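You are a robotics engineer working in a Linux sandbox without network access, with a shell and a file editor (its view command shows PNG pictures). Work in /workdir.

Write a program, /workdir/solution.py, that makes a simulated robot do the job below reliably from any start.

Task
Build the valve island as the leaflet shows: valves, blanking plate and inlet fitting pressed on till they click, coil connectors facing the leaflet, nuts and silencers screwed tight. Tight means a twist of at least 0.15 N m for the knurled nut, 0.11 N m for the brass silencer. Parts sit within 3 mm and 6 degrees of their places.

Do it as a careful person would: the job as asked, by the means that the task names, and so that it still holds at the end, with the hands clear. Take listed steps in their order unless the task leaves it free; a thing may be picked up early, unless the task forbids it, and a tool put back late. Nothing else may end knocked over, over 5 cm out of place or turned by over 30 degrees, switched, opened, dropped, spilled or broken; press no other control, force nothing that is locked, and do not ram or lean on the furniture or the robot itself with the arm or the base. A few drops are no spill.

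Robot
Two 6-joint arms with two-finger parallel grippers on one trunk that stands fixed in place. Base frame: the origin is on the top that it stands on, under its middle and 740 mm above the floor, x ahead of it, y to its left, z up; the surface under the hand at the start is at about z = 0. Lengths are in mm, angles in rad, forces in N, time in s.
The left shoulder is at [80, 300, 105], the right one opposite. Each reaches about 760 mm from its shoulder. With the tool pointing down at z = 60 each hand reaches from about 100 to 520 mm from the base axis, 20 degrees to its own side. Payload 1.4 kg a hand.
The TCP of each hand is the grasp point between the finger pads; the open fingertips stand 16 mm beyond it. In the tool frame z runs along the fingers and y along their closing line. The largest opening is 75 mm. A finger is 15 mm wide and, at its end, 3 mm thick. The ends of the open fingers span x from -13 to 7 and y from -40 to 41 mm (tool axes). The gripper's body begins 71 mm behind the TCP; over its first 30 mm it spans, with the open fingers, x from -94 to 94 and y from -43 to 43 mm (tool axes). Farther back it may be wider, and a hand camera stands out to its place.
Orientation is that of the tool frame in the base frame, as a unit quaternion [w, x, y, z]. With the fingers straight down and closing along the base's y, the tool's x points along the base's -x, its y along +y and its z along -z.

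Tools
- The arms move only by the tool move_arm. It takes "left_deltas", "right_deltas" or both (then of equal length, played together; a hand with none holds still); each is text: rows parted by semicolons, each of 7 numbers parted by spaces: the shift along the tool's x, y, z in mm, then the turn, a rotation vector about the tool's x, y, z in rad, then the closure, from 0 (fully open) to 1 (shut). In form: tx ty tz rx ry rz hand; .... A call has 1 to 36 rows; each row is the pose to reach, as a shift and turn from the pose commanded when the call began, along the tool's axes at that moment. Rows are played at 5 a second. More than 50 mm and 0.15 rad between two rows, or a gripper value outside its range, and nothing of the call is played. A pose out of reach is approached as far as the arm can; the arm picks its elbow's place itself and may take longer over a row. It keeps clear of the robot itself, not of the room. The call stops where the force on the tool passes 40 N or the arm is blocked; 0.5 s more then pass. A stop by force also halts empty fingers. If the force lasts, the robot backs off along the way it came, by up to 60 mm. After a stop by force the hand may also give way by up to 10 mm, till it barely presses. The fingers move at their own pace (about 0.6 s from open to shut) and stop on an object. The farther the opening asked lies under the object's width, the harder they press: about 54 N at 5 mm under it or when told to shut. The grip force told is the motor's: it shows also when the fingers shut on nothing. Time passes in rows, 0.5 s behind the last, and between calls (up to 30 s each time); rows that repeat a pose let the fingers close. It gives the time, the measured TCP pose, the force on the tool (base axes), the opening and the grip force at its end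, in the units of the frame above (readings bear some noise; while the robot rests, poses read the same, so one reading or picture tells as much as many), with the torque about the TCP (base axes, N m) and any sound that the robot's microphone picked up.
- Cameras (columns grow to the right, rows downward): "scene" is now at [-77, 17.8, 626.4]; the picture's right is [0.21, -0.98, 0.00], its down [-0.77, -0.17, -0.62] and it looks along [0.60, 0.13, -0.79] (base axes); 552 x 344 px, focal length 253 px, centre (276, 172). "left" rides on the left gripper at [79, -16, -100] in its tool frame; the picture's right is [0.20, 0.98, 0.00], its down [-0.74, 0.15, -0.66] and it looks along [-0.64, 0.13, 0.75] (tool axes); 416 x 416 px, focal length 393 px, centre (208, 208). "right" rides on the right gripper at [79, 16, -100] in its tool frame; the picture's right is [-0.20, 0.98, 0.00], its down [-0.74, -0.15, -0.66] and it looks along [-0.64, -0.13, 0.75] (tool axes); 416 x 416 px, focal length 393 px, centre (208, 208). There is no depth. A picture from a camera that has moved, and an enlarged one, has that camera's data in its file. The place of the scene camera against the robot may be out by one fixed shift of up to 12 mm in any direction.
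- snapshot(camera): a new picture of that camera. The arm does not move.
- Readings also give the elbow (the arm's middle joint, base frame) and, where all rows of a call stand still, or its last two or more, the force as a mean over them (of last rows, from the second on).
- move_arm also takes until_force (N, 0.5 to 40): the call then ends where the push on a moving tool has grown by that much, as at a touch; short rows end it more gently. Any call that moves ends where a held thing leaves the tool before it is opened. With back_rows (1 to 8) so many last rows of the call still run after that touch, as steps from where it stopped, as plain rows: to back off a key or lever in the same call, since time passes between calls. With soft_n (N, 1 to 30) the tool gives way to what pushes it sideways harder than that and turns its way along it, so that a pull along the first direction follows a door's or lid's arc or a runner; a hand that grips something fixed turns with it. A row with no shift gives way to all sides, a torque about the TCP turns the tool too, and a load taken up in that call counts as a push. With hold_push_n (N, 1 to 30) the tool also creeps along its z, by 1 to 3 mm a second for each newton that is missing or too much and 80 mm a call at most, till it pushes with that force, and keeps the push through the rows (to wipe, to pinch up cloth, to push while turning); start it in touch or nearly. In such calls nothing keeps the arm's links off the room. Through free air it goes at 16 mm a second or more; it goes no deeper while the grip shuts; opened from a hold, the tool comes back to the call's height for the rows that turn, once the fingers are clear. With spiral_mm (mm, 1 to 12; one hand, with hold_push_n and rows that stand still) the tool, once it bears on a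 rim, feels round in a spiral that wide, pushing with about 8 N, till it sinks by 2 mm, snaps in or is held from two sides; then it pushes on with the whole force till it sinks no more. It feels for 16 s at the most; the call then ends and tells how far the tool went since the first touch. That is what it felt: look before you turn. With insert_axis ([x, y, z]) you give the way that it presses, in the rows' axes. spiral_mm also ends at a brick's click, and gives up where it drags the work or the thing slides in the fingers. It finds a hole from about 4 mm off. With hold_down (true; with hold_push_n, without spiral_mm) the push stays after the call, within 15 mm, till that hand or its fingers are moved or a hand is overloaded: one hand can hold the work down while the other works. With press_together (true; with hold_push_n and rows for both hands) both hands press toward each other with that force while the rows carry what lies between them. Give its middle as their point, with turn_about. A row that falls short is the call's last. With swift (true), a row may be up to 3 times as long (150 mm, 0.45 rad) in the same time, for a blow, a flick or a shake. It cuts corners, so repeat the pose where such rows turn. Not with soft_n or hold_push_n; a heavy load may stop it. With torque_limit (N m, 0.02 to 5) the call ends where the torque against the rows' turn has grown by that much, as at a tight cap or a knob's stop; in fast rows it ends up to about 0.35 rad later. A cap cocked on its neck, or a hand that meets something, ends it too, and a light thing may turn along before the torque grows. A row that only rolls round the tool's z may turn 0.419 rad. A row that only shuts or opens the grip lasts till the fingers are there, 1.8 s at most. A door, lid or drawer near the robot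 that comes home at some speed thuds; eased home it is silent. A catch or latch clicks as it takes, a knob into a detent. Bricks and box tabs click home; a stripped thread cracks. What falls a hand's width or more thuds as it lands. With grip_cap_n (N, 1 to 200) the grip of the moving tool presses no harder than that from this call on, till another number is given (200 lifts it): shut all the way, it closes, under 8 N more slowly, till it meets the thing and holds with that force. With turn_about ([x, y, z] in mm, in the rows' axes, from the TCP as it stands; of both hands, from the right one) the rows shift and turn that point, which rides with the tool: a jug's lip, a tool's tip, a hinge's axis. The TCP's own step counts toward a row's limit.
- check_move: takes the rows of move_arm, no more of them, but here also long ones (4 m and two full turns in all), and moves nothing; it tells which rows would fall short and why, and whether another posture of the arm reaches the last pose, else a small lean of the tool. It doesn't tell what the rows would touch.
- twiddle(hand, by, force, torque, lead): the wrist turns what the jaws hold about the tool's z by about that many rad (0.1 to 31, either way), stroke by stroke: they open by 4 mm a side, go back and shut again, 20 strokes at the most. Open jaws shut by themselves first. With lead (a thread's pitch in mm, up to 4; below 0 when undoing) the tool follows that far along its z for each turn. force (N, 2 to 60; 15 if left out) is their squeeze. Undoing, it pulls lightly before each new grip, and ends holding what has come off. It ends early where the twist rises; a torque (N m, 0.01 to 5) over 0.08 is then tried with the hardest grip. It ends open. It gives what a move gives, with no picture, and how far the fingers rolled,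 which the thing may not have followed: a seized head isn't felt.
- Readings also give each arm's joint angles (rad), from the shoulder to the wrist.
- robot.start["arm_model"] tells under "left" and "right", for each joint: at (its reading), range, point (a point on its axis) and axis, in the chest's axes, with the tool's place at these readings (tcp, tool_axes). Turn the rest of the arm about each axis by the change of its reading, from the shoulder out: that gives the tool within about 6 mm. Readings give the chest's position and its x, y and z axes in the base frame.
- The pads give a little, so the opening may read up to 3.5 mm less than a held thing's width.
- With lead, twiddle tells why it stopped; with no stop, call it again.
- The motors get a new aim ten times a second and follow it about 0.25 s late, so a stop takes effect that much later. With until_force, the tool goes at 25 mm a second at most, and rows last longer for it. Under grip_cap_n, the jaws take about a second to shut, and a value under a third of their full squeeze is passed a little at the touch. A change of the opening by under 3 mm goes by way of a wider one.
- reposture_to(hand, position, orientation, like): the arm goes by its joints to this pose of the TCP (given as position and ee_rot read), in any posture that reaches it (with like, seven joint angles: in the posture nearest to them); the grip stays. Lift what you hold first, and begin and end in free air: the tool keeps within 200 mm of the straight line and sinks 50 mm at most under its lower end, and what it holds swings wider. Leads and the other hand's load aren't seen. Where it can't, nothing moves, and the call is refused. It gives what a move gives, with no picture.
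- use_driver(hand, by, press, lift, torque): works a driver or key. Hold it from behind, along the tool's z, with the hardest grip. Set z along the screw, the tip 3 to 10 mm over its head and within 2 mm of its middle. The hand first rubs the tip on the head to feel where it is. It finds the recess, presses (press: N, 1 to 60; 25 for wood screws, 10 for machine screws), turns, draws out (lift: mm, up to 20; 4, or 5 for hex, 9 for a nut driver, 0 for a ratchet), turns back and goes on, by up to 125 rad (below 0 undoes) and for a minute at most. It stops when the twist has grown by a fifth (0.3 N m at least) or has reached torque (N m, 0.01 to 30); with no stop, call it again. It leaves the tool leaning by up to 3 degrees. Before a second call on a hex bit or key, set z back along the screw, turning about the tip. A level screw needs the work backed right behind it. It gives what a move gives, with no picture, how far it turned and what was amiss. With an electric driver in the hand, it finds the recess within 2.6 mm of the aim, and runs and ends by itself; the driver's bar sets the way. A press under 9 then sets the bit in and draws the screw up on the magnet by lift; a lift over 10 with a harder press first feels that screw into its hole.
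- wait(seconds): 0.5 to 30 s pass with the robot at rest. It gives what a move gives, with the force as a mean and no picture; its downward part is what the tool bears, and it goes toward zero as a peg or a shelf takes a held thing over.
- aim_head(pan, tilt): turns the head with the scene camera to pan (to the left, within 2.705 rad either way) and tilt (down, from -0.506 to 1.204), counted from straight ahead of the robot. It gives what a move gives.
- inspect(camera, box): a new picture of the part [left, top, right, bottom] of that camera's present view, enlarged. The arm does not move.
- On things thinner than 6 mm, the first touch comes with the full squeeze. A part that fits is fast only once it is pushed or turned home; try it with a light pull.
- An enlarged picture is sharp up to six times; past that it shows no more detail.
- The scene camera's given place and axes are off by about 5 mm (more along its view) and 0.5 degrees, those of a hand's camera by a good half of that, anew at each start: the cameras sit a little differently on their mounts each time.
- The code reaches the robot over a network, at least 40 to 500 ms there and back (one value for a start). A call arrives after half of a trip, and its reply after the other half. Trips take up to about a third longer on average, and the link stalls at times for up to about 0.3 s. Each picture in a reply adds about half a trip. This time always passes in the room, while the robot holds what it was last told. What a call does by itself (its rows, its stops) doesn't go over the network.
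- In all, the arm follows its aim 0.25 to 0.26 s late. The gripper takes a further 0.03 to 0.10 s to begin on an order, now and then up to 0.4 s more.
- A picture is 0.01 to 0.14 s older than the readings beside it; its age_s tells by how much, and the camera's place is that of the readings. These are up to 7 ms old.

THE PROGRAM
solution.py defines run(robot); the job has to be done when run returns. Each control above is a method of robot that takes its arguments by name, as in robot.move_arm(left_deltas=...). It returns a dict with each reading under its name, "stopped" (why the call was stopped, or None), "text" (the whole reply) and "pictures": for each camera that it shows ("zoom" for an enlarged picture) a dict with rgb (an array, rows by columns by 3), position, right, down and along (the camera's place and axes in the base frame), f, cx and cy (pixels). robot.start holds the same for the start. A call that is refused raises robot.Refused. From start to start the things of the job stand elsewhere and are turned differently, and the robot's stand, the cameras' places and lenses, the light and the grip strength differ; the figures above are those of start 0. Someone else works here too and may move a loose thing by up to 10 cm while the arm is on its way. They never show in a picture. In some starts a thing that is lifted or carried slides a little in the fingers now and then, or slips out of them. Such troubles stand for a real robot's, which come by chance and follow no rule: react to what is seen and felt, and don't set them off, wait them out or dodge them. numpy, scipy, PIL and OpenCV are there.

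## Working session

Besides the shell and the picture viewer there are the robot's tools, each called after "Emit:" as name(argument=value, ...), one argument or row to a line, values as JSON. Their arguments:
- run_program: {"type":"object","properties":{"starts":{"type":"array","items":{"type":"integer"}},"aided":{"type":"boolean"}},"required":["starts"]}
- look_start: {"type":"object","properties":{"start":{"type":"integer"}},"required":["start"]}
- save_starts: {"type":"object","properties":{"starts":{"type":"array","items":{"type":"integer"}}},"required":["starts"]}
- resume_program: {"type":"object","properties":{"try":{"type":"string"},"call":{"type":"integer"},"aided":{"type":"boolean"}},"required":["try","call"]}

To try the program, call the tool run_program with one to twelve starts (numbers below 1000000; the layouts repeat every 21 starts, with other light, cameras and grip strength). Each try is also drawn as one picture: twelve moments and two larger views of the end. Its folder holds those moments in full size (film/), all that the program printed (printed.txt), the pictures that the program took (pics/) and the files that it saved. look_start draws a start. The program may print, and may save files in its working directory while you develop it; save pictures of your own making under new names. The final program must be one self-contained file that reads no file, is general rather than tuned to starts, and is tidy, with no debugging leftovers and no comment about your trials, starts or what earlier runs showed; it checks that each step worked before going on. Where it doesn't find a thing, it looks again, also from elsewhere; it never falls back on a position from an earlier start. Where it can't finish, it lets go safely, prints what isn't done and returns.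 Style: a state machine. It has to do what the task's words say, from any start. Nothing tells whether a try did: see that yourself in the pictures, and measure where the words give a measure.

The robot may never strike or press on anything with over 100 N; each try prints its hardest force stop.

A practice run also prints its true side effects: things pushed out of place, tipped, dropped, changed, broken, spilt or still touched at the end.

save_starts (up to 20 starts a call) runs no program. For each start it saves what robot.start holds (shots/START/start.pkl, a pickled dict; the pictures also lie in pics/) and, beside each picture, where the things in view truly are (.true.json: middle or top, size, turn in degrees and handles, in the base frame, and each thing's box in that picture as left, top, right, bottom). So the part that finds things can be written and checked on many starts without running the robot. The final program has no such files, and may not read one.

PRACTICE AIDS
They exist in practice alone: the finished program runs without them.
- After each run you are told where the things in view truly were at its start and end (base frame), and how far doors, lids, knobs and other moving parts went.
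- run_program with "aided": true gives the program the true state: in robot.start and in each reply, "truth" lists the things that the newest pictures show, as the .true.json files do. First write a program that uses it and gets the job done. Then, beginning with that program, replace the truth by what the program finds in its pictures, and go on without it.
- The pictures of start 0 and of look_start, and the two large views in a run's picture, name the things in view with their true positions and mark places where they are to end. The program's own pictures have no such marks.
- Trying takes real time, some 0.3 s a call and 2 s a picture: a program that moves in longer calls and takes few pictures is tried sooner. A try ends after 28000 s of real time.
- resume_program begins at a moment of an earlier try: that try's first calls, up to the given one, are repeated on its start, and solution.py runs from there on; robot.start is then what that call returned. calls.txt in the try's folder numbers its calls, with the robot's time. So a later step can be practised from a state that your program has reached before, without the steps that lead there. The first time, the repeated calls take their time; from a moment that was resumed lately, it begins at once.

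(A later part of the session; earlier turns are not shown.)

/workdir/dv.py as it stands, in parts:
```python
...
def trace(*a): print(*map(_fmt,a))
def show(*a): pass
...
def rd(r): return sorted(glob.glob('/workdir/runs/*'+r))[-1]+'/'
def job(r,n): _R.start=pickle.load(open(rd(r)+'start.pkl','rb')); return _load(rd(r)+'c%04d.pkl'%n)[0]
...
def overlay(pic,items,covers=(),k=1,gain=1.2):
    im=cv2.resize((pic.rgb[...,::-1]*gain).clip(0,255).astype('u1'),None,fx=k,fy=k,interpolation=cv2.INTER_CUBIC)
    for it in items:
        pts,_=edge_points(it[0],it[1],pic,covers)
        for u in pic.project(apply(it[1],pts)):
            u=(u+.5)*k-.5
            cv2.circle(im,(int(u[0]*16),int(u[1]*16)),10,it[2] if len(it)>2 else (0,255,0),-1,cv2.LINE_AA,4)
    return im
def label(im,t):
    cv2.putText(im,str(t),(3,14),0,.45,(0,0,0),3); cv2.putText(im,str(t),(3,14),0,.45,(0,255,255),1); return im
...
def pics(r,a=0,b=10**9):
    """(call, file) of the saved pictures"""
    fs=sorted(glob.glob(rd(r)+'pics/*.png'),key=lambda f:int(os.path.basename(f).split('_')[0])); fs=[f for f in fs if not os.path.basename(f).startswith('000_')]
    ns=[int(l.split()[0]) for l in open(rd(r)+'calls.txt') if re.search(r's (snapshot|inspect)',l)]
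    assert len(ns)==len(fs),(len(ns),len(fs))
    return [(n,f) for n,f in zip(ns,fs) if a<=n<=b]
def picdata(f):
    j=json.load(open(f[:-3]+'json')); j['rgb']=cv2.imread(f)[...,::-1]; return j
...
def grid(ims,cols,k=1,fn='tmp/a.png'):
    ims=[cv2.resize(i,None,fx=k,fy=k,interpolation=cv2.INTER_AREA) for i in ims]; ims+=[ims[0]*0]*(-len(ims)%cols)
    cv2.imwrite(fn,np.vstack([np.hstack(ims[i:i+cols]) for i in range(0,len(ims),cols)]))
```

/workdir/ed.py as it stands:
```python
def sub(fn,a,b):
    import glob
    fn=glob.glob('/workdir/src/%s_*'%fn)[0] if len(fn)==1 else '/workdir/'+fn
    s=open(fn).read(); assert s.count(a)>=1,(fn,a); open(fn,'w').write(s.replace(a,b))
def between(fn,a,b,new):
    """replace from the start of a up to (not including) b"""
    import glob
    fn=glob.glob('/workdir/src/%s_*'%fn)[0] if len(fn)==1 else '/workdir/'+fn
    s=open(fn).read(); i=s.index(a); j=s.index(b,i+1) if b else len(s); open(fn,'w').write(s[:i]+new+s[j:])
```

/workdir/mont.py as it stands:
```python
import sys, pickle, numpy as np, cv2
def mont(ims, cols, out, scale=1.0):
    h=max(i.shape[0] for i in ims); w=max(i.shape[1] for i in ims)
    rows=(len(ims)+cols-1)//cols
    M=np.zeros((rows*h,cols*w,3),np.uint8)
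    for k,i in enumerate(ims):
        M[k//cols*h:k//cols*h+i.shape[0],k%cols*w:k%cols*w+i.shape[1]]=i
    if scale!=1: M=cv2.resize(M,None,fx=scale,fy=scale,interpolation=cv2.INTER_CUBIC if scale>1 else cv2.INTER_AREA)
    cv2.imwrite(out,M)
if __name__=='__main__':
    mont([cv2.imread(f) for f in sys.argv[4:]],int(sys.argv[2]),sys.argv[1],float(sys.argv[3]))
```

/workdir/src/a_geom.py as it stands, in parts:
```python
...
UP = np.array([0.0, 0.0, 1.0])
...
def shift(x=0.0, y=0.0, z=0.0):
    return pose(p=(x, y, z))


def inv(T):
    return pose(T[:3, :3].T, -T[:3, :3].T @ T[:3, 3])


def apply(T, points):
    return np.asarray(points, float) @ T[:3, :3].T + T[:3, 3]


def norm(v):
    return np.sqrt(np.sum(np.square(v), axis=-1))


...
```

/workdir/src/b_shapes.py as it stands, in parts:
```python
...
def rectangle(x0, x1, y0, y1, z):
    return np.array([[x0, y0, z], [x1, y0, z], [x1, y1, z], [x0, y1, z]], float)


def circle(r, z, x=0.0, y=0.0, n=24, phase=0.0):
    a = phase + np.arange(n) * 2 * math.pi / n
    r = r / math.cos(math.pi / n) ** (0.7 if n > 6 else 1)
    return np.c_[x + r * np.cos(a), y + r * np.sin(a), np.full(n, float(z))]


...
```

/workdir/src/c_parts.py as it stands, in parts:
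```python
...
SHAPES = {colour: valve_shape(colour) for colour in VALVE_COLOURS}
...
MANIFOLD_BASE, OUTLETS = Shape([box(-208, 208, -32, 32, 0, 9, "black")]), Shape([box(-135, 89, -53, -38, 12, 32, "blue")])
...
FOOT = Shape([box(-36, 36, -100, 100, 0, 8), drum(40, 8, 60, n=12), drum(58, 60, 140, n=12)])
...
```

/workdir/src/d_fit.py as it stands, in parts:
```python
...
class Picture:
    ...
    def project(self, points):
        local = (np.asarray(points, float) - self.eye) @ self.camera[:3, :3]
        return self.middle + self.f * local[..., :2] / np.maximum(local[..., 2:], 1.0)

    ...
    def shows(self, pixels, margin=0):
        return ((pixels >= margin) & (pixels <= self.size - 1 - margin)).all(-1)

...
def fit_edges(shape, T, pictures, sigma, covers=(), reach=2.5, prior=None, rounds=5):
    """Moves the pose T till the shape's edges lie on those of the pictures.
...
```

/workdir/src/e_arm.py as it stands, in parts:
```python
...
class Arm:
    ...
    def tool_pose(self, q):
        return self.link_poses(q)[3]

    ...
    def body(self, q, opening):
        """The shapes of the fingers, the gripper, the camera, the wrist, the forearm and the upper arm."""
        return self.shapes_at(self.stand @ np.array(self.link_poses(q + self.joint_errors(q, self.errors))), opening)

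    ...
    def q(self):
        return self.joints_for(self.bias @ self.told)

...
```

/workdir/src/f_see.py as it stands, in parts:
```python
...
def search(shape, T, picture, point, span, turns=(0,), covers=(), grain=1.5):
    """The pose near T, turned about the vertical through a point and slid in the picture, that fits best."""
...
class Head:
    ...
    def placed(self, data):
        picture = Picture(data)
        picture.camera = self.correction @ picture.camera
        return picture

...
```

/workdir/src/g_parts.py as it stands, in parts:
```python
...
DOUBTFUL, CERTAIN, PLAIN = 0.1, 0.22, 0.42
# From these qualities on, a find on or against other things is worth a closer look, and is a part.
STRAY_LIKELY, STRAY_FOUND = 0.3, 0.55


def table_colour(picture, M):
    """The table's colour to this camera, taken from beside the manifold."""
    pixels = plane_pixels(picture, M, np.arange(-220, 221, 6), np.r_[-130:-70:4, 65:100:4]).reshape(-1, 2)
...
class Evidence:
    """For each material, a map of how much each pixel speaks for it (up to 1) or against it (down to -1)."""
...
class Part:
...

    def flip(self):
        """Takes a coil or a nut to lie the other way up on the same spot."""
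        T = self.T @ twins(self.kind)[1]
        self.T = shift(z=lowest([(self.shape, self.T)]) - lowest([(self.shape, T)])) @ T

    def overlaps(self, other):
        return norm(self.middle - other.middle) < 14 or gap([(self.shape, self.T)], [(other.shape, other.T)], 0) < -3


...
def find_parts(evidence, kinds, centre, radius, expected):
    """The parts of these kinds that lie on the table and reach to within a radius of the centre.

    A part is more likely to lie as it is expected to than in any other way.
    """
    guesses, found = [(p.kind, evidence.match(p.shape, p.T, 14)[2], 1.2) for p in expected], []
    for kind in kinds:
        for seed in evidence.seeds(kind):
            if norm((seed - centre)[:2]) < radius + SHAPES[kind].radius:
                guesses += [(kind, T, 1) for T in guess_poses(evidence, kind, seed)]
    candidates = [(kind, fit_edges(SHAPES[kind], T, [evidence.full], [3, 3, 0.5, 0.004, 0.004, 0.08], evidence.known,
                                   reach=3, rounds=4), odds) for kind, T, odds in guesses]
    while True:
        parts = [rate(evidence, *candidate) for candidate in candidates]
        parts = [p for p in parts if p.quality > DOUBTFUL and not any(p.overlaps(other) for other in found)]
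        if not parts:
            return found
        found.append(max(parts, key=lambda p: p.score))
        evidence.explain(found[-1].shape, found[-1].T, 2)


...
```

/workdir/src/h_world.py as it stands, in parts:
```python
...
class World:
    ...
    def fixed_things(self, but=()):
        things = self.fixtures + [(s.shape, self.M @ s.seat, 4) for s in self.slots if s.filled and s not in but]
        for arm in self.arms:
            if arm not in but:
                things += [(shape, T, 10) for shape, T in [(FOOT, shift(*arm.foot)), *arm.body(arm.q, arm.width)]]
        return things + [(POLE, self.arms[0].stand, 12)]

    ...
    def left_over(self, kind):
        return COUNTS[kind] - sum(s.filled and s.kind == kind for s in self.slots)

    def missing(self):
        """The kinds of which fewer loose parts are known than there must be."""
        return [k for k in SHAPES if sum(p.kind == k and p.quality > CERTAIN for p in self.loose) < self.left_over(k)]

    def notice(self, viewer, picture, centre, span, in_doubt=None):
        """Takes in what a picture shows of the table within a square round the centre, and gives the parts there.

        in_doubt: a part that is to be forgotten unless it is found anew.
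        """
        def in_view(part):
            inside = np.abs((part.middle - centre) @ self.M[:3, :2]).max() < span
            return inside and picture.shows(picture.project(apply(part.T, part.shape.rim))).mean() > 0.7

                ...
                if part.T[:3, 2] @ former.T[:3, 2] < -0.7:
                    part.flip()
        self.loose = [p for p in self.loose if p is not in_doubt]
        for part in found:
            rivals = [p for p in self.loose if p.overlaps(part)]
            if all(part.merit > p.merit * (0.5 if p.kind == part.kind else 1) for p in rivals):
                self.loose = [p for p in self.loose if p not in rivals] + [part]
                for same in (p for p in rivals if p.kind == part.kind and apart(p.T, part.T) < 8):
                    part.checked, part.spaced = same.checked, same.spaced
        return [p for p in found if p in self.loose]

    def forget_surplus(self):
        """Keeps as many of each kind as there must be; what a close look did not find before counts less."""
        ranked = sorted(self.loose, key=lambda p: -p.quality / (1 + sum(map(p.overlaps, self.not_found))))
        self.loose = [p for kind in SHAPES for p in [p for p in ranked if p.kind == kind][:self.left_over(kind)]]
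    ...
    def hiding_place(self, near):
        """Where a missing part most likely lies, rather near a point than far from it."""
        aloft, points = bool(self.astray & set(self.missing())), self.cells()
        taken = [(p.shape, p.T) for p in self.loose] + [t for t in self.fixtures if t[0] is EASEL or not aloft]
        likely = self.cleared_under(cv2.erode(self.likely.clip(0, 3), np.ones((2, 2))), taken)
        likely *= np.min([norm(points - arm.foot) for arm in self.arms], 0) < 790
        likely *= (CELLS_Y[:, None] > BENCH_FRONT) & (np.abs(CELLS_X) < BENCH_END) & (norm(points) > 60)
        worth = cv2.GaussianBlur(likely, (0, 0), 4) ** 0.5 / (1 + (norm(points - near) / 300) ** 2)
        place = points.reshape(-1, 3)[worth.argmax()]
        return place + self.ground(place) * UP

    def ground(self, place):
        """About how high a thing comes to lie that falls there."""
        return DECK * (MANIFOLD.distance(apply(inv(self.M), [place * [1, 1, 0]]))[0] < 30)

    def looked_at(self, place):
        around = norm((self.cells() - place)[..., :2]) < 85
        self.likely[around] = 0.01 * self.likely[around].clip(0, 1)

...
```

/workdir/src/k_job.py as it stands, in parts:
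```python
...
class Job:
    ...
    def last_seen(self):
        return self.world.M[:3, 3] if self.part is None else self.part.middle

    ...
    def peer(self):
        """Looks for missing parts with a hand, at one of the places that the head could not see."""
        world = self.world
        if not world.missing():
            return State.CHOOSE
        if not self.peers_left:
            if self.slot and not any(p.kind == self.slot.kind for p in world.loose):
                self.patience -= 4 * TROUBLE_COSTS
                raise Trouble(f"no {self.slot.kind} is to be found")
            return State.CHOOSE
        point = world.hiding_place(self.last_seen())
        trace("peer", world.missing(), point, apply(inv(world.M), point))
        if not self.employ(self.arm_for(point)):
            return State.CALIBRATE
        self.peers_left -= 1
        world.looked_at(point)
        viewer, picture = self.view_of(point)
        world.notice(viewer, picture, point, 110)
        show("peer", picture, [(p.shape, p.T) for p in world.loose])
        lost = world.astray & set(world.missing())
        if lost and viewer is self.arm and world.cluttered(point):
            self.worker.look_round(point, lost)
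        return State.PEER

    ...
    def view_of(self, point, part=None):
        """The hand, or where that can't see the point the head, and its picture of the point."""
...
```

View /workdir/tmp/a.png

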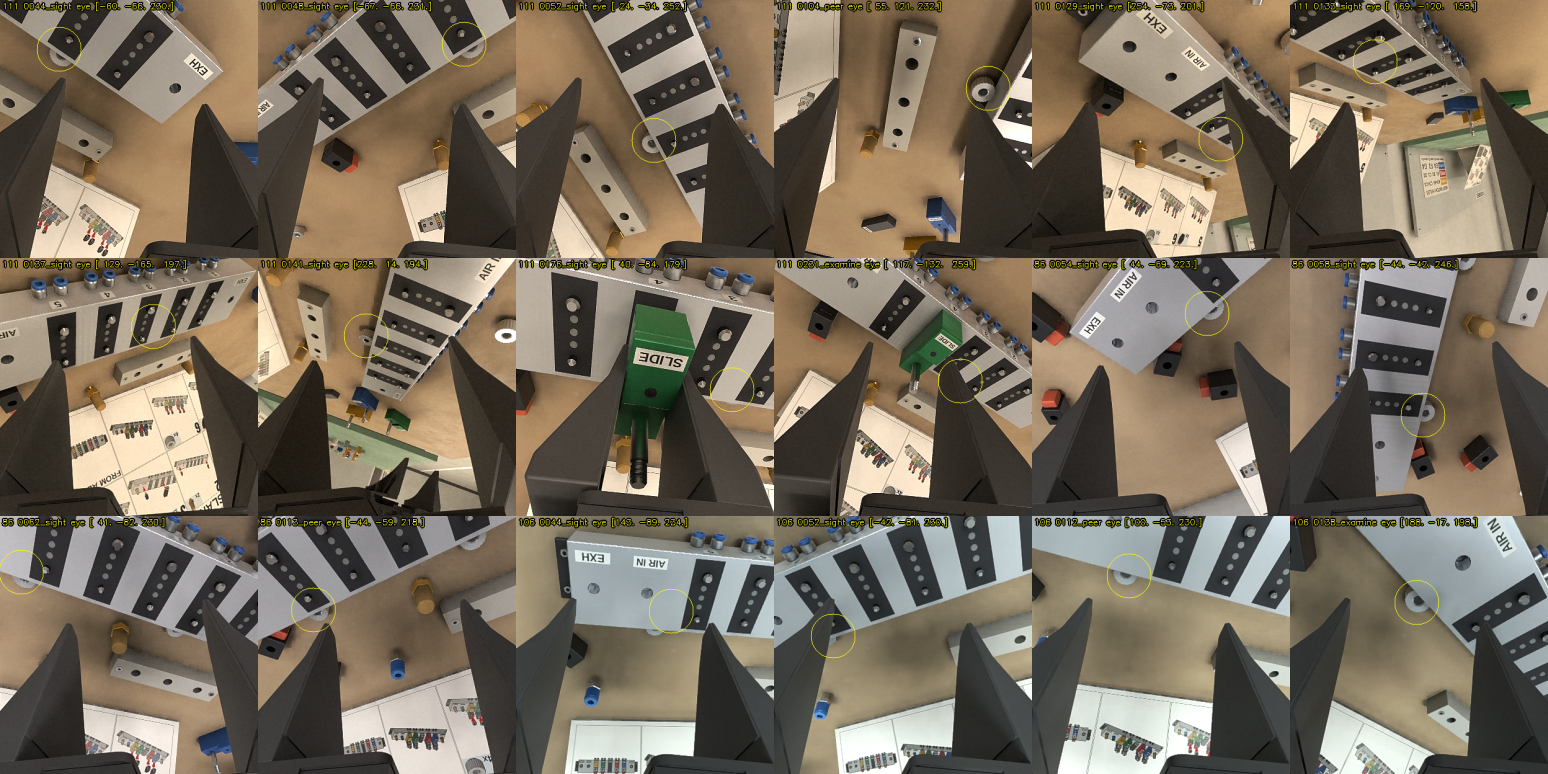

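```bash
cd /workdir && cat > tmp/e.py <<'E'
from ed import *
sub('h','''                    part.checked, part.spaced = same.checked, same.spaced
        return [p for p in found if p in self.loose]
''','''                    part.checked, part.spaced = same.checked, same.spaced
        for part in found:
            if part in self.doubtful():
                part.confirm(viewer.picture(apply(part.T, part.shape.corners), 12), known)
        return [p for p in found if p in self.loose]
''')
sub('h','''    def notice(self, viewer''','''    def doubtful(self):
        """The uncertain finds that may be missing parts."""
        return [p for p in self.loose if p.quality <= CERTAIN and p.kind in self.missing()]

    def notice(self, viewer''')
sub('h','''        return place + self.ground(place) * UP
''','''        return place + aloft * self.ground(place) * UP
''')
sub('g','''    def flip(self):''','''    def confirm(self, close_up, covers):
        """A find that shows little of its colour counts all the same if an enlarged picture shows its edges."""
        fit = fit_edges(self.shape, self.T, [close_up], ON_TABLE, covers, reach=3, rounds=6)
        trace("confirm", self.kind, self.quality, self.middle, fit.support, fit.count)
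        show("confirm", close_up, [(self.shape, fit.T)], covers)
        if fit.support * min(1, fit.count / 90) > 0.7:
            self.T, self.quality = fit.T, PLAIN

    def flip(self):''')
sub('g','''    candidates = [(kind, fit_edges(SHAPES[kind], T, [evidence.full], [3, 3, 0.5, 0.004, 0.004, 0.08], evidence.known,
                                   reach=3, rounds=4), odds) for kind, T, odds in guesses]''','''    candidates = [(kind, fit_edges(SHAPES[kind], T, [evidence.full], ON_TABLE, evidence.known, reach=3, rounds=4), odds)
                  for kind, T, odds in guesses]''')
sub('g','''STRAY_LIKELY, STRAY_FOUND = 0.3, 0.55
''','''STRAY_LIKELY, STRAY_FOUND = 0.3, 0.55

# How far a part that rests on the table may be shifted and turned from a guess.
ON_TABLE = (3, 3, 0.5, 0.004, 0.004, 0.08)
''')
sub('k','''        """Looks for missing parts with a hand, at one of the places that the head could not see."""''','''        """Looks for missing parts with a hand: at a doubtful find, or at one of the places that the head could not see."""''')
sub('k','''        point = world.hiding_place(self.last_seen())
''','''        find = next((p for p in world.doubtful() if not any(map(p.overlaps, world.not_found))), None)
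        point = find.middle if find else world.hiding_place(self.last_seen())
''')
sub('k','''        self.peers_left -= 1
        world.looked_at(point)
        viewer, picture = self.view_of(point)
        world.notice(viewer, picture, point, 110)
''','''        self.peers_left -= not find
        world.looked_at(point)
        viewer, picture = self.view_of(point, find)
        found = world.notice(viewer, picture, point, 110, find)
        if find and not any(p.overlaps(find) and p.quality > CERTAIN for p in found):
            world.not_found.append(find)
''')
E
./py tmp/e.py; for s in 100 63 66 71 88 94 86 114 118 78; do echo "== $s"; grep -n "TROUBLE\|GIVEN\|LANDED" runs/040_start$s/log.txt | grep -v "slipped out" | cut -c1-100 | head -14; done
```

```text
== 100
128:TROUBLE a pose is out of reach
151:TROUBLE a pose is out of reach
174:TROUBLE a pose is out of reach
295:LANDED blue (([-135.8 82.1 48.0] 39 (0.00 95.00)) ([-60.2 86.1 20.0] 0 (0.00 40.00)))
417:LANDED coil (([-106.7 63.2 14.0] 180 (0.00 28.00)) ([56.2 -120.5 14.0] 0 (0.00 28.00)))
774:LANDED coil (([-77.1 76.1 22.0] 90 (0.00 44.00)) ([-108.1 64.6 14.0] 180 (0.00 28.00)) ([56.2 -1
939:LANDED nut (([-193.0 -69.5 8.0] 0 (0.00 16.00)))
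== 63
220:TROUBLE a pose is out of reach
282:LANDED silencer (([-148.4 79.8 9.0] 93 (-6.00 24.00)))
451:LANDED silencer (([264.8 131.5 9.0] 93 (-6.00 24.00)))
682:LANDED fitting (([100.9 173.3 9.0] 90 (-5.00 22.00)))
711:TROUBLE the fitting is not where it was
916:LANDED plate (([-96.7 -191.3 8.0] 0 (0.00 16.00)))
== 66
83:LANDED silencer (([-154.2 59.6 9.0] 93 (-1.00 19.00)))
104:TROUBLE the silencer is not where it was
245:LANDED silencer (([216.4 179.5 9.0] 93 (-6.00 24.00)))
469:LANDED plate (([-80.3 -13.5 51.0] 173 (39.00 64.00)))
578:GIVEN UP plate
619:LANDED fitting (([148.1 -23.0 49.0] 90 (35.00 62.00)))
810:LANDED red (([15.4 -81.7 24.0] 96 (-4.00 51.00)))
831:TROUBLE the red is not where it was
1094:TROUBLE the red valve does not go in
1319:TROUBLE the red valve does not go in
== 71
104:LANDED silencer (([-149.6 -19.5 62.0] 0 (40.00 83.00)))
238:LANDED silencer (([235.0 -10.2 9.0] 93 (-6.00 24.00)))
434:LANDED plate (([-1.8 -24.2 53.0] 90 (40.00 66.00)))
629:GIVEN UP plate
645:TROUBLE the fitting is not where it was
685:LANDED fitting (([99.9 7.2 60.0] 0 (40.00 80.00)))
809:LANDED red (([72.0 -175.3 35.0] 90 (0.00 70.00)))
937:GIVEN UP red valve
992:TROUBLE the green is not where it was
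1046:LANDED green (([138.4 -114.4 13.0] 90 (0.00 26.00)))
1187:TROUBLE the fingers did not close on the green
== 88
175:LANDED blue (([-47.0 -132.5 13.0] 90 (0.00 26.00)) ([-129.2 184.7 20.0] 0 (0.00 40.00)))
339:LANDED coil (([-105.8 -85.3 22.0] 90 (0.00 44.00)))
536:LANDED coil (([-51.1 64.7 14.0] 180 (0.00 28.00)))
646:GIVEN UP coil on the red valve
778:LANDED nut (([-250.0 149.8 8.0] 180 (0.00 16.00)))
896:LANDED nut (([27.0 202.8 12.0] 90 (-2.00 25.00)))
1006:GIVEN UP nut on the coil on the red valve
== 94
240:LANDED red (([-87.1 -13.5 76.0] 16 (40.00 112.00)))
364:LANDED coil (([-101.3 -14.9 86.0] 90 (74.00 98.00)))
584:LANDED coil (([47.1 -94.3 14.0] 0 (0.00 28.00)))
735:LANDED nut (([-55.4 -89.2 8.0] 180 (0.00 16.00)))
861:GIVEN UP nut on the coil on the blue valve
984:LANDED nut (([119.1 -158.1 11.0] 90 (-5.00 27.00)) ([48.7 -5.2 48.0] 0 (40.00 56.00)))
== 86
259:LANDED blue (([-113.8 1.3 53.0] 90 (40.00 66.00)) ([60.1 161.1 20.0] 0 (0.00 40.00)))
429:LANDED coil (([-39.0 66.5 12.0] 90 (0.00 24.00)))
617:LANDED coil (([6.5 94.4 12.0] 90 (0.00 24.00)))
768:LANDED nut (([-85.3 29.4 99.0] 49 (82.00 116.00)))
908:GIVEN UP nut on the coil on the blue valve
== 114
221:LANDED yellow (([-29.5 -66.4 20.0] 140 (-24.00 65.00)))
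366:GIVEN UP yellow valve
437:LANDED coil (([284.5 -68.7 14.0] 180 (0.00 28.00)))
573:TROUBLE the nut is not where it was
611:LANDED nut (([33.7 23.2 112.0] 0 (103.00 120.00)))
907:TROUBLE the nut on the coil on the green valve does not go in
1132:TROUBLE the nut on the coil on the green valve does not go in
== 118
150:TROUBLE the yellow is not held as it should be
158:LANDED yellow (([-22.1 -20.0 56.0] 145 (14.00 98.00)))
173:TROUBLE the yellow valve has turned in the fingers
247:TROUBLE the left hand doesn't find the manifold
269:TROUBLE the left hand doesn't find the manifold
291:TROUBLE the left hand doesn't find the manifold
313:TROUBLE the left hand doesn't find the manifold
335:TROUBLE the left hand doesn't find the manifold
357:TROUBLE the left hand doesn't find the manifold
379:TROUBLE the left hand doesn't find the manifold
401:TROUBLE the left hand doesn't find the manifold
423:TROUBLE the left hand doesn't find the manifold
445:TROUBLE the left hand doesn't find the manifold
467:TROUBLE the left hand doesn't find the manifold
== 78
17:TROUBLE the leaflet can't be read
32:TROUBLE the leaflet can't be read
47:TROUBLE the leaflet can't be read
60:TROUBLE the leaflet can't be read
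73:TROUBLE the leaflet can't be read
86:TROUBLE the leaflet can't be read
99:TROUBLE the leaflet can't be read
112:TROUBLE the leaflet can't be read
125:TROUBLE the leaflet can't be read
138:TROUBLE the leaflet can't be read
151:TROUBLE the leaflet can't be read
164:TROUBLE the leaflet can't be read
177:TROUBLE the leaflet can't be read
190:TROUBLE the leaflet can't be read
```

```bash
cd /workdir && sed -n '95,200p' runs/040_start100/log.txt | grep -v "^   #\|^  !" | cut -c1-150; echo ------; sed -n '195,262p' runs/040_start63/log.txt | grep -v "^   #\|^  !" | cut -c1-150
```

```text
== 126 t171 PEER  | cpu 60 MB 107
peer (coil) [59.0 -219.2 0.0] [510.0 210.0 0.0]
== 129 t180 PEER  | cpu 62 MB 107
== 129 t180 CHOOSE  | cpu 62 MB 107
hemmed in nut [-17.7 331.3 7.7]
== 129 t180 EXAMINE blue valve | cpu 63 MB 107
examine nut ((0.59 [0.0 -0.0 -0.0 -0.0 0.0 0.2]))
== 132 t190 CHOOSE blue valve | cpu 64 MB 107
hemmed in nut [-17.7 331.2 7.6]
== 132 t190 PUSH blue valve | cpu 72 MB 107
locate 0.90 [-2.0 0.0 4.7 -0.2 0.1 -4.9]
push nut 48.00 [135.1 13.8 137.4 73.2 4.0 64.0] [-89.4 35.1 0.0] True
touch [9.5 -11.5 7.5]
TROUBLE a pose is out of reach
== 145 t218 RECOVER blue valve | cpu 73 MB 107
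== 147 t222 EXAMINE blue valve | cpu 73 MB 107
examine nut ((0.55 [1.2 -1.9 -0.0 -0.0 0.0 0.3]))
== 150 t226 CHOOSE blue valve | cpu 74 MB 107
hemmed in nut [-18.4 329.4 12.3]
== 150 t226 PUSH blue valve | cpu 87 MB 107
locate 0.99 [-1.7 0.8 0.6 0.3 -0.3 0.1]
push nut 48.00 [137.9 12.9 137.6 74.0 2.6 65.3] [-78.0 55.9 0.0] True
touch [9.2 -10.3 3.1]
TROUBLE a pose is out of reach
== 158 t257 RECOVER blue valve | cpu 93 MB 107
== 160 t261 EXAMINE blue valve | cpu 93 MB 107
examine nut ((0.55 [1.6 -1.0 -0.1 -0.0 0.0 -0.3]))
== 163 t265 CHOOSE blue valve | cpu 93 MB 107
hemmed in nut [-18.5 329.1 12.9]
== 163 t265 PUSH blue valve | cpu 105 MB 107
locate 0.98 [-1.6 1.0 0.3 0.0 -0.1 0.0]
push nut 48.00 [137.9 12.9 137.5 74.0 2.6 65.3] [-78.1 55.9 0.0] True
touch [10.0 -10.8 2.2]
TROUBLE a pose is out of reach
== 171 t293 RECOVER blue valve | cpu 109 MB 107
== 173 t297 EXAMINE blue valve | cpu 109 MB 107
examine nut ((0.55 [1.6 -1.1 -0.1 -0.0 0.0 -0.6]))
== 176 t301 CHOOSE blue valve | cpu 110 MB 107
hemmed in nut [-18.5 329.0 13.1]
== 176 t301 PUSH blue valve | cpu 120 MB 107
locate 1.00 [-1.8 1.4 0.1 0.1 0.0 0.5]
push nut 40.00 [135.7 4.9 139.2 72.2 3.2 63.2] [-89.8 34.0 0.0] True
touch [10.6 -11.6 -1.6]
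pushed along [-77.6 25.4 -3.2]
== 186 t335 CHOOSE blue valve | cpu 124 MB 107
------
touch [-0.6 0.2 -2.1]
pushed along [-2.4 -21.5 0.1]
== 161 t314 CHOOSE silencer | cpu 55 MB 105
hemmed in plate [538.5 504.3 10.6]
== 161 t314 EXAMINE silencer | cpu 56 MB 105
examine plate ((0.45 [-0.1 16.2 -0.4 0.1 -0.1 6.9]))
== 165 t323 CHOOSE silencer | cpu 58 MB 105
hemmed in plate [538.4 520.5 10.2]
== 165 t323 PUSH silencer | cpu 61 MB 105
locate 0.84 [0.1 2.4 0.9 0.2 -0.3 0.9]
push plate 8.00 [33.0 56.8 44.0 72.7 -1.4 -107.0] [6.9 -39.4 0.0] False
TROUBLE a pose is out of reach
== 170 t338 RECOVER silencer | cpu 61 MB 105
== 172 t343 EXAMINE silencer | cpu 61 MB 105
examine plate ((0.38 [-0.1 -3.5 -0.3 0.0 -0.0 -1.0]))
sight 0.00 0 [1.6 -2.7 0.0 0.0 0.0 6.0]
sight 0.00 0 [1.5 -1.1 0.0 0.0 -0.0 6.0]
sight 0.00 0 [0.5 -2.6 0.0 0.0 0.0 6.0]
stray plate (0.88 [538.9 521.6 9.7] 179.68)
== 187 t375 CHOOSE silencer | cpu 75 MB 107
== 187 t375 EXAMINE silencer | cpu 75 MB 107
examine silencer ((0.93 [-0.1 -2.0 0.1 -0.0 0.0 3.9]))
== 190 t392 CHOOSE silencer | cpu 75 MB 107
== 190 t392 FETCH silencer | cpu 75 MB 107
fetch left silencer tilt -19.99 width 16 34 8.17 True
locate 0.85 [-0.2 0.9 0.8 -0.2 0.3 6.3]
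locate 0.88 [0.2 0.7 0.1 -0.0 0.1 0.1]
```

```bash
cd /workdir && f() { echo "--- $1"; sed -n "$2,$3p" runs/040_start$1/log.txt | grep -v "^   #\|^  !\|^sight\|^at grip" | sed 's/ | cpu.*//; s/ on the .*//' | cut -c1-90 | tr '\n' ';'; echo; }; f 71 809 937; f 88 536 646; f 88 896 1006; f 94 735 861; f 114 221 366; f 71 1046 1187
```

```text
--- 71
LANDED red (([72.0 -175.3 35.0] 90 (0.00 70.00)));== 593 t861 EXAMINE red valve;examine red ();stray red None;== 606 t874 SEARCH red valve;== 670 t941 PEER red valve;peer (red) [468.3 257.8 40.0] [-60.0 10.0 40.0];stray red None;== 682 t956 PEER red valve;peer (red) [369.1 159.0 40.0] [80.0 10.0 40.0];stray red None;== 694 t972 PEER red valve;peer (red) [546.3 335.5 40.0] [-170.0 10.0 40.0];stray red None;== 706 t989 PEER red valve;peer (red) [327.3 442.0 0.0] [-90.0 -220.0 0.0];stray red None;== 718 t1004 PEER red valve;peer (red) [581.3 201.0 0.0] [-100.0 130.0 0.0];stray red None;GIVEN UP red valve;
--- 88
LANDED coil (([-51.1 64.7 14.0] 180 (0.00 28.00)));== 400 t569 EXAMINE coil;examine coil ();stray coil (0.45 [384.7 -98.4 14.1] 101.38);== 413 t584 SEARCH coil;== 476 t653 PEER coil;peer (coil) [371.2 -132.4 40.0] [-40.0 30.0 40.0];stray coil (0.46 [385.4 -97.1 13.0] 7.73);== 488 t668 PEER coil;peer (coil) [455.8 -245.7 40.0] [100.0 10.0 40.0];stray coil (-0.51 [719.8 -41.9 -2.9] 114.79);== 500 t692 PEER coil;peer (coil) [279.4 -68.5 40.0] [-150.0 10.0 40.0];stray coil (0.39 [378.0 -95.9 25.7] 121.46);== 512 t714 PEER coil;peer (coil) [406.8 -26.4 0.0] [-90.0 130.0 0.0];stray coil (0.73 [385.5 -98.6 14.0] 0.66);GIVEN UP coil;
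--- 88
LANDED nut (([27.0 202.8 12.0] 90 (-2.00 25.00)));== 692 t993 EXAMINE nut;examine nut ();stray nut (0.08 [481.3 -59.3 119.8] 109.55);== 705 t1008 SEARCH nut;== 770 t1075 PEER nut;peer (nut) [371.2 -132.4 40.0] [-40.0 30.0 40.0];stray nut (-0.22 [470.6 -67.6 122.2] 109.74);== 782 t1090 PEER nut;peer (nut) [455.8 -245.7 40.0] [100.0 10.0 40.0];stray nut (0.00 [605.4 -116.5 19.6] 29.40);== 794 t1111 PEER nut;peer (nut) [286.5 -75.6 40.0] [-140.0 10.0 40.0];stray nut (0.00 [218.2 -50.2 11.5] 90.09);== 806 t1132 PEER nut;peer (nut) [406.8 -26.4 0.0] [-90.0 130.0 0.0];stray nut (0.04 [489.2 -14.1 71.7] 89.08);GIVEN UP nut;
--- 94
LANDED nut (([-55.4 -89.2 8.0] 180 (0.00 16.00)));== 539 t751 EXAMINE nut;examine nut ();stray nut (0.00 [298.3 -82.7 65.2] 127.86);== 552 t769 SEARCH nut;== 556 t783 PEER nut;== 556 t783 CHOOSE nut;== 556 t783 EXAMINE nut;examine nut ((0.41 [0.2 -0.4 -0.1 -0.0 -0.0 -0.1]));stray nut (0.81 [272.9 -209.1 7.9] 173.12);== 568 t803 CHOOSE nut;== 568 t803 FETCH nut;fetch right nut tilt 13.14 width 22 30 2.45 False;locate 0.72 [1.6 0.1 -2.4 0.4 0.7 -0.2];load 0.90 [0.3 -0.8 -1.8 0.5 5.6 0.4] 21.80;== 594 t850 SET_DOWN nut;load 0.88 [0.1 0.0 -0.1 -0.0 0.2 0.1] 21.80;set down [-0.5 -1.6 0.7 -0.5 0.1 -0.0];== 602 t864 EXAMINE nut;examine nut ((0.56 [-7.2 -6.2 -5.3 35.7 12.4 -8.9]));== 605 t868 CHOOSE nut;== 605 t868 FETCH nut;fetch right nut tilt 10.00 width 22 40 9.00 False;locate 0.88 [-1.5 0.2 2.0 0.2 -0.1 0.4];locate 0.86 [-0.1 -0.1 -0.3 0.1 0.2 0.0];load 0.93 [-1.4 -0.9 0.8 0.5 0.3 0.2] 21.40;== 618 t887 SET_DOWN nut;load 0.95 [-0.2 -0.0 0.3 0.4 0.1 0.1] 21.40;set down [-1.4 0.3 -0.8 0.5 0.5 -0.6];== 627 t902 EXAMINE nut;examine nut ((0.48 [-0.1 0.6 -0.0 -0.0 0.0 0.0]));GIVEN UP nut;
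--- 114
LANDED yellow (([-29.5 -66.4 20.0] 140 (-24.00 65.00)));== 197 t351 EXAMINE yellow valve;examine yellow ();stray yellow (0.74 [256.8 -236.5 19.9] 138.82);== 209 t369 CHOOSE yellow valve;== 209 t369 FETCH yellow valve;fetch right yellow tilt -12.95 width 70.00 75.00 2.50 False;locate 0.83 [-0.0 -1.0 2.5 0.4 -0.3 0.6];locate 0.83 [0.8 1.3 -2.1 -0.4 0.5 0.3];load 0.83 [-0.3 0.0 -0.5 -0.4 1.0 0.2] 69.80;== 226 t410 SET_DOWN yellow valve;load 0.84 [0.2 0.1 -1.0 -0.3 -2.5 -0.3] 69.80;set down [1.4 -0.3 3.0 -0.4 -0.2 -0.1];== 234 t425 EXAMINE yellow valve;examine yellow ((0.53 [3.2 1.2 -0.3 0.0 -0.0 0.5]));== 237 t430 CHOOSE yellow valve;== 237 t430 FETCH yellow valve;fetch right yellow tilt -0.21 width 70.00 75.00 2.50 False;locate 0.59 [-2.5 -1.2 -1.8 0.7 -0.6 -0.0];locate 0.52 [0.4 -0.2 -1.3 1.4 -0.7 -0.0];load 0.85 [1.7 -0.1 -0.0 0.3 6.0 0.5] 69.80;== 257 t463 SET_DOWN yellow valve;load 0.76 [0.0 0.0 0.3 -0.3 1.3 -0.1] 69.80;set down [-1.3 -0.2 3.0 0.7 0.2 -0.2];== 265 t475 EXAMINE yellow valve;examine yellow ((0.50 [1.4 -0.4 0.4 -0.1 -0.0 0.5]));== 268 t477 CHOOSE yellow valve;== 268 t477 FETCH yellow valve;fetch right yellow tilt 30.14 width 34.00 52.00 9.00 False;locate 0.86 [-3.4 -1.2 0.0 -0.0 -0.3 -0.3];locate 0.89 [-0.4 0.1 0.5 0.1 -0.7 -0.0];load 0.90 [-0.9 0.4 0.2 -0.0 -0.1 0.0] 33.80;== 280 t496 SET_DOWN yellow valve;load 0.90 [-0.1 -0.1 0.2 0.2 -1.0 0.1] 33.80;set down [-1.0 -2.7 2.8 -0.1 0.2 -0.5];== 288 t512 EXAMINE yellow valve;examine yellow ((0.57 [2.4 0.7 0.1 -0.0 -0.1 1.3]));GIVEN UP yellow valve;
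--- 71
LANDED green (([138.4 -114.4 13.0] 90 (0.00 26.00)));== 802 t1146 EXAMINE green valve;examine green ();stray green None;== 815 t1159 SEARCH green valve;== 827 t1175 PEER green valve;== 827 t1175 CHOOSE green valve;hemmed in green [240.8 209.4 12.8];== 827 t1175 EXAMINE green valve;examine green ((0.65 [1.1 -0.3 -0.3 -0.1 -0.1 0.0]));== 830 t1184 CHOOSE green valve;hemmed in green [242.0 209.1 12.6];== 832 t1196 PUSH green valve;locate 0.93 [2.5 -1.8 3.0 -0.3 -0.7 0.0];push green 20.00 [68.9 54.8 47.9 54.6 -2.2 101.8] [10.1 -21.7 0.0] True;touch [-0.3 -2.1 -1.6];pushed along [7.5 -20.8 -2.6];== 842 t1228 CHOOSE green valve;== 842 t1228 EXAMINE green valve;examine green ((0.56 [-8.8 7.2 -0.3 0.1 0.0 -0.7]));== 846 t1236 CHOOSE green valve;== 848 t1244 FETCH green valve;fetch left green tilt 30.18 width 34.00 39.00 2.50 False;locate 0.70 [4.0 -0.1 -5.2 0.4 1.0 0.1];locate 0.72 [1.5 1.1 0.9 -0.6 0.5 0.2];TROUBLE the fingers did not close;
```

```bash
cd /workdir && cat > tmp/w.py <<'E'
exec(open("dv.py").read())
ims=[]
for s,a,b,kind,cen in ((71,606,670,'red',(72,-175,35)),(106,305,379,'yellow',None),(88,705,770,'nut',(27,203,12))):
    r='040_start%d'%s; J=job(r,a); W=J.world; M=W.M
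    if cen is None: print([l for l in open(rd(r)+'log.txt') if 'LANDED yellow' in l]); cen=[float(v) for v in re.search(r'LANDED yellow \(\(\[(.*?)\]',open(rd(r)+'log.txt').read())[1].split()]
    c=apply(M,np.array(cen,float)); best=[]
    for n,f in pics(r,a,b):
        if 'zoom' not in f: continue
        p=J.head.placed(picdata(f)); u=p.project(c)
        if p.shows(u,30): best.append((norm(u-p.size/2),n,p))
    for _,n,p in sorted(best,key=lambda x:x[0])[:2]:
        known=W.fixtures+[(s_.shape,M@s_.seat,4) for s_ in W.slots if s_.filled]+[(OUTLETS,M,2)]
        ev=Evidence(p,J.head.table,c,known); F=find_parts(ev,list(filter(W.left_over,SHAPES)),c,90,[])
        trace(s,n,[(q.kind,q.quality,apply(inv(M),q.middle),q.T[2,2]) for q in F],'left',W.left_over(kind),[(q.kind,q.quality,apply(inv(M),q.middle)) for q in W.loose if norm(q.middle-c)<70])
        im=overlay(p,[(q.shape,q.T) for q in F]); cv2.circle(im,tuple(p.project(c).astype(int)),46,(0,255,255),1); ims.append(label(im,'%d %d'%(s,n)))
grid(ims,3,.8)
E
./py tmp/w.py
```

```text
71 613 ((coil 0.66 [151.5 -171.1 13.9] 1.00) (red 0.34 [68.1 -175.6 34.8] -0.00)) left 1 ()
71 651 ((coil 0.74 [151.9 -171.6 13.9] 1.00) (coil 0.21 [-7.4 -158.9 14.0] 1.00) (red 0.17 [68.2 -175.9 35.0] 0.00)) left 1 ()
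['LANDED yellow (([71.7 -118.8 33.0] 0 (0.00 66.00)))\n']
106 348 ((yellow 0.46 [72.3 -122.9 33.2] 1.00) (coil 0.63 [146.9 -98.3 14.0] 1.00) (coil 0.38 [25.2 -114.1 14.0] 1.00)) left 1 ((coil 0.75 [46.0 -97.9 13.8]))
106 312 ((yellow 0.40 [69.2 -121.0 33.2] 1.00) (coil 0.70 [143.9 -96.5 14.0] 1.00) (coil 0.34 [21.9 -112.1 14.0] 1.00)) left 1 ((coil 0.75 [46.0 -97.9 13.8]))
88 744 ((nut 0.11 [23.7 201.5 11.2] 0.00)) left 3 ()
88 709 ((nut 0.11 [25.5 201.1 11.3] -0.00)) left 3 ()
```

```bash
cd /workdir && cat > tmp/w.py <<'E'
exec(open("dv.py").read())
ims=[]
r='040_start71'; J=job(r,606); W=J.world; M=W.M; c=apply(M,np.array((72,-175,35.)))
tiles = [apply(M, rectangle(x - 100, x + 100, y - 100, y + 100, 20)).mean(0) for x in range(-600, 601, 200) for y in (-200, 0, 200)]
arm=W.arms[0]
for n,f in pics(r,606,670):
    if 'zoom' not in f: continue
    p=J.head.placed(picdata(f)); u=p.project(c)
    if not p.shows(u,0): continue
    q=arm.swung_out if n<640 else arm.drawn_in; arm.told=inv(arm.bias)@arm.tool_pose(q)
    t=min(tiles,key=lambda t:norm(p.project(t)-p.size/2))
    if norm(t-c)>160: continue
    F=W.notice(J.head,p,t,112) if 0 else find_parts(Evidence(p,J.head.table,t,W.fixed_things()+[(OUTLETS,M,2)]),list(filter(W.left_over,SHAPES)),t,150,[])
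    trace(n,apply(inv(M),t),[(q.kind,q.quality,apply(inv(M),q.middle),q.T[2,2]) for q in F])
    im=overlay(p,[(q.shape,q.T) for q in F]+[(s,T,(0,0,255)) for s,T in arm.body(arm.q,arm.width)+[(FOOT,shift(*arm.foot))]]); cv2.circle(im,tuple(p.project(c).astype(int)),46,(0,255,255),1); ims.append(label(im,n))
grid(ims,3,.9)
E
./py tmp/w.py
```

```text
613 [0.0 -200.0 20.0] ((coil 0.67 [151.5 -171.1 13.9] 1.00) (plate 0.43 [-91.3 -236.1 8.2] 1.00) (red 0.20 [37.0 -153.9 35.0] 0.00) (nut 0.36 [75.1 -61.8 7.8] 1.00))
620 [200.0 -200.0 20.0] ((coil 0.67 [270.4 -41.6 13.9] 1.00) (coil 0.69 [153.6 -172.4 13.9] 1.00) (coil 0.62 [333.4 -133.3 14.0] 1.00) (red 0.15 [69.8 -176.6 35.0] 0.00))
651 [0.0 -200.0 20.0] ((coil 0.73 [151.9 -171.6 13.9] 1.00) (red 0.14 [66.9 -178.0 35.0] -0.00) (nut 0.38 [75.6 -62.5 7.8] 1.00))
656 [200.0 -200.0 20.0] ((coil 0.71 [268.4 -40.7 14.0] 1.00) (coil 0.75 [151.9 -171.7 14.0] 1.00) (coil 0.42 [331.3 -132.6 14.0] 1.00))
```

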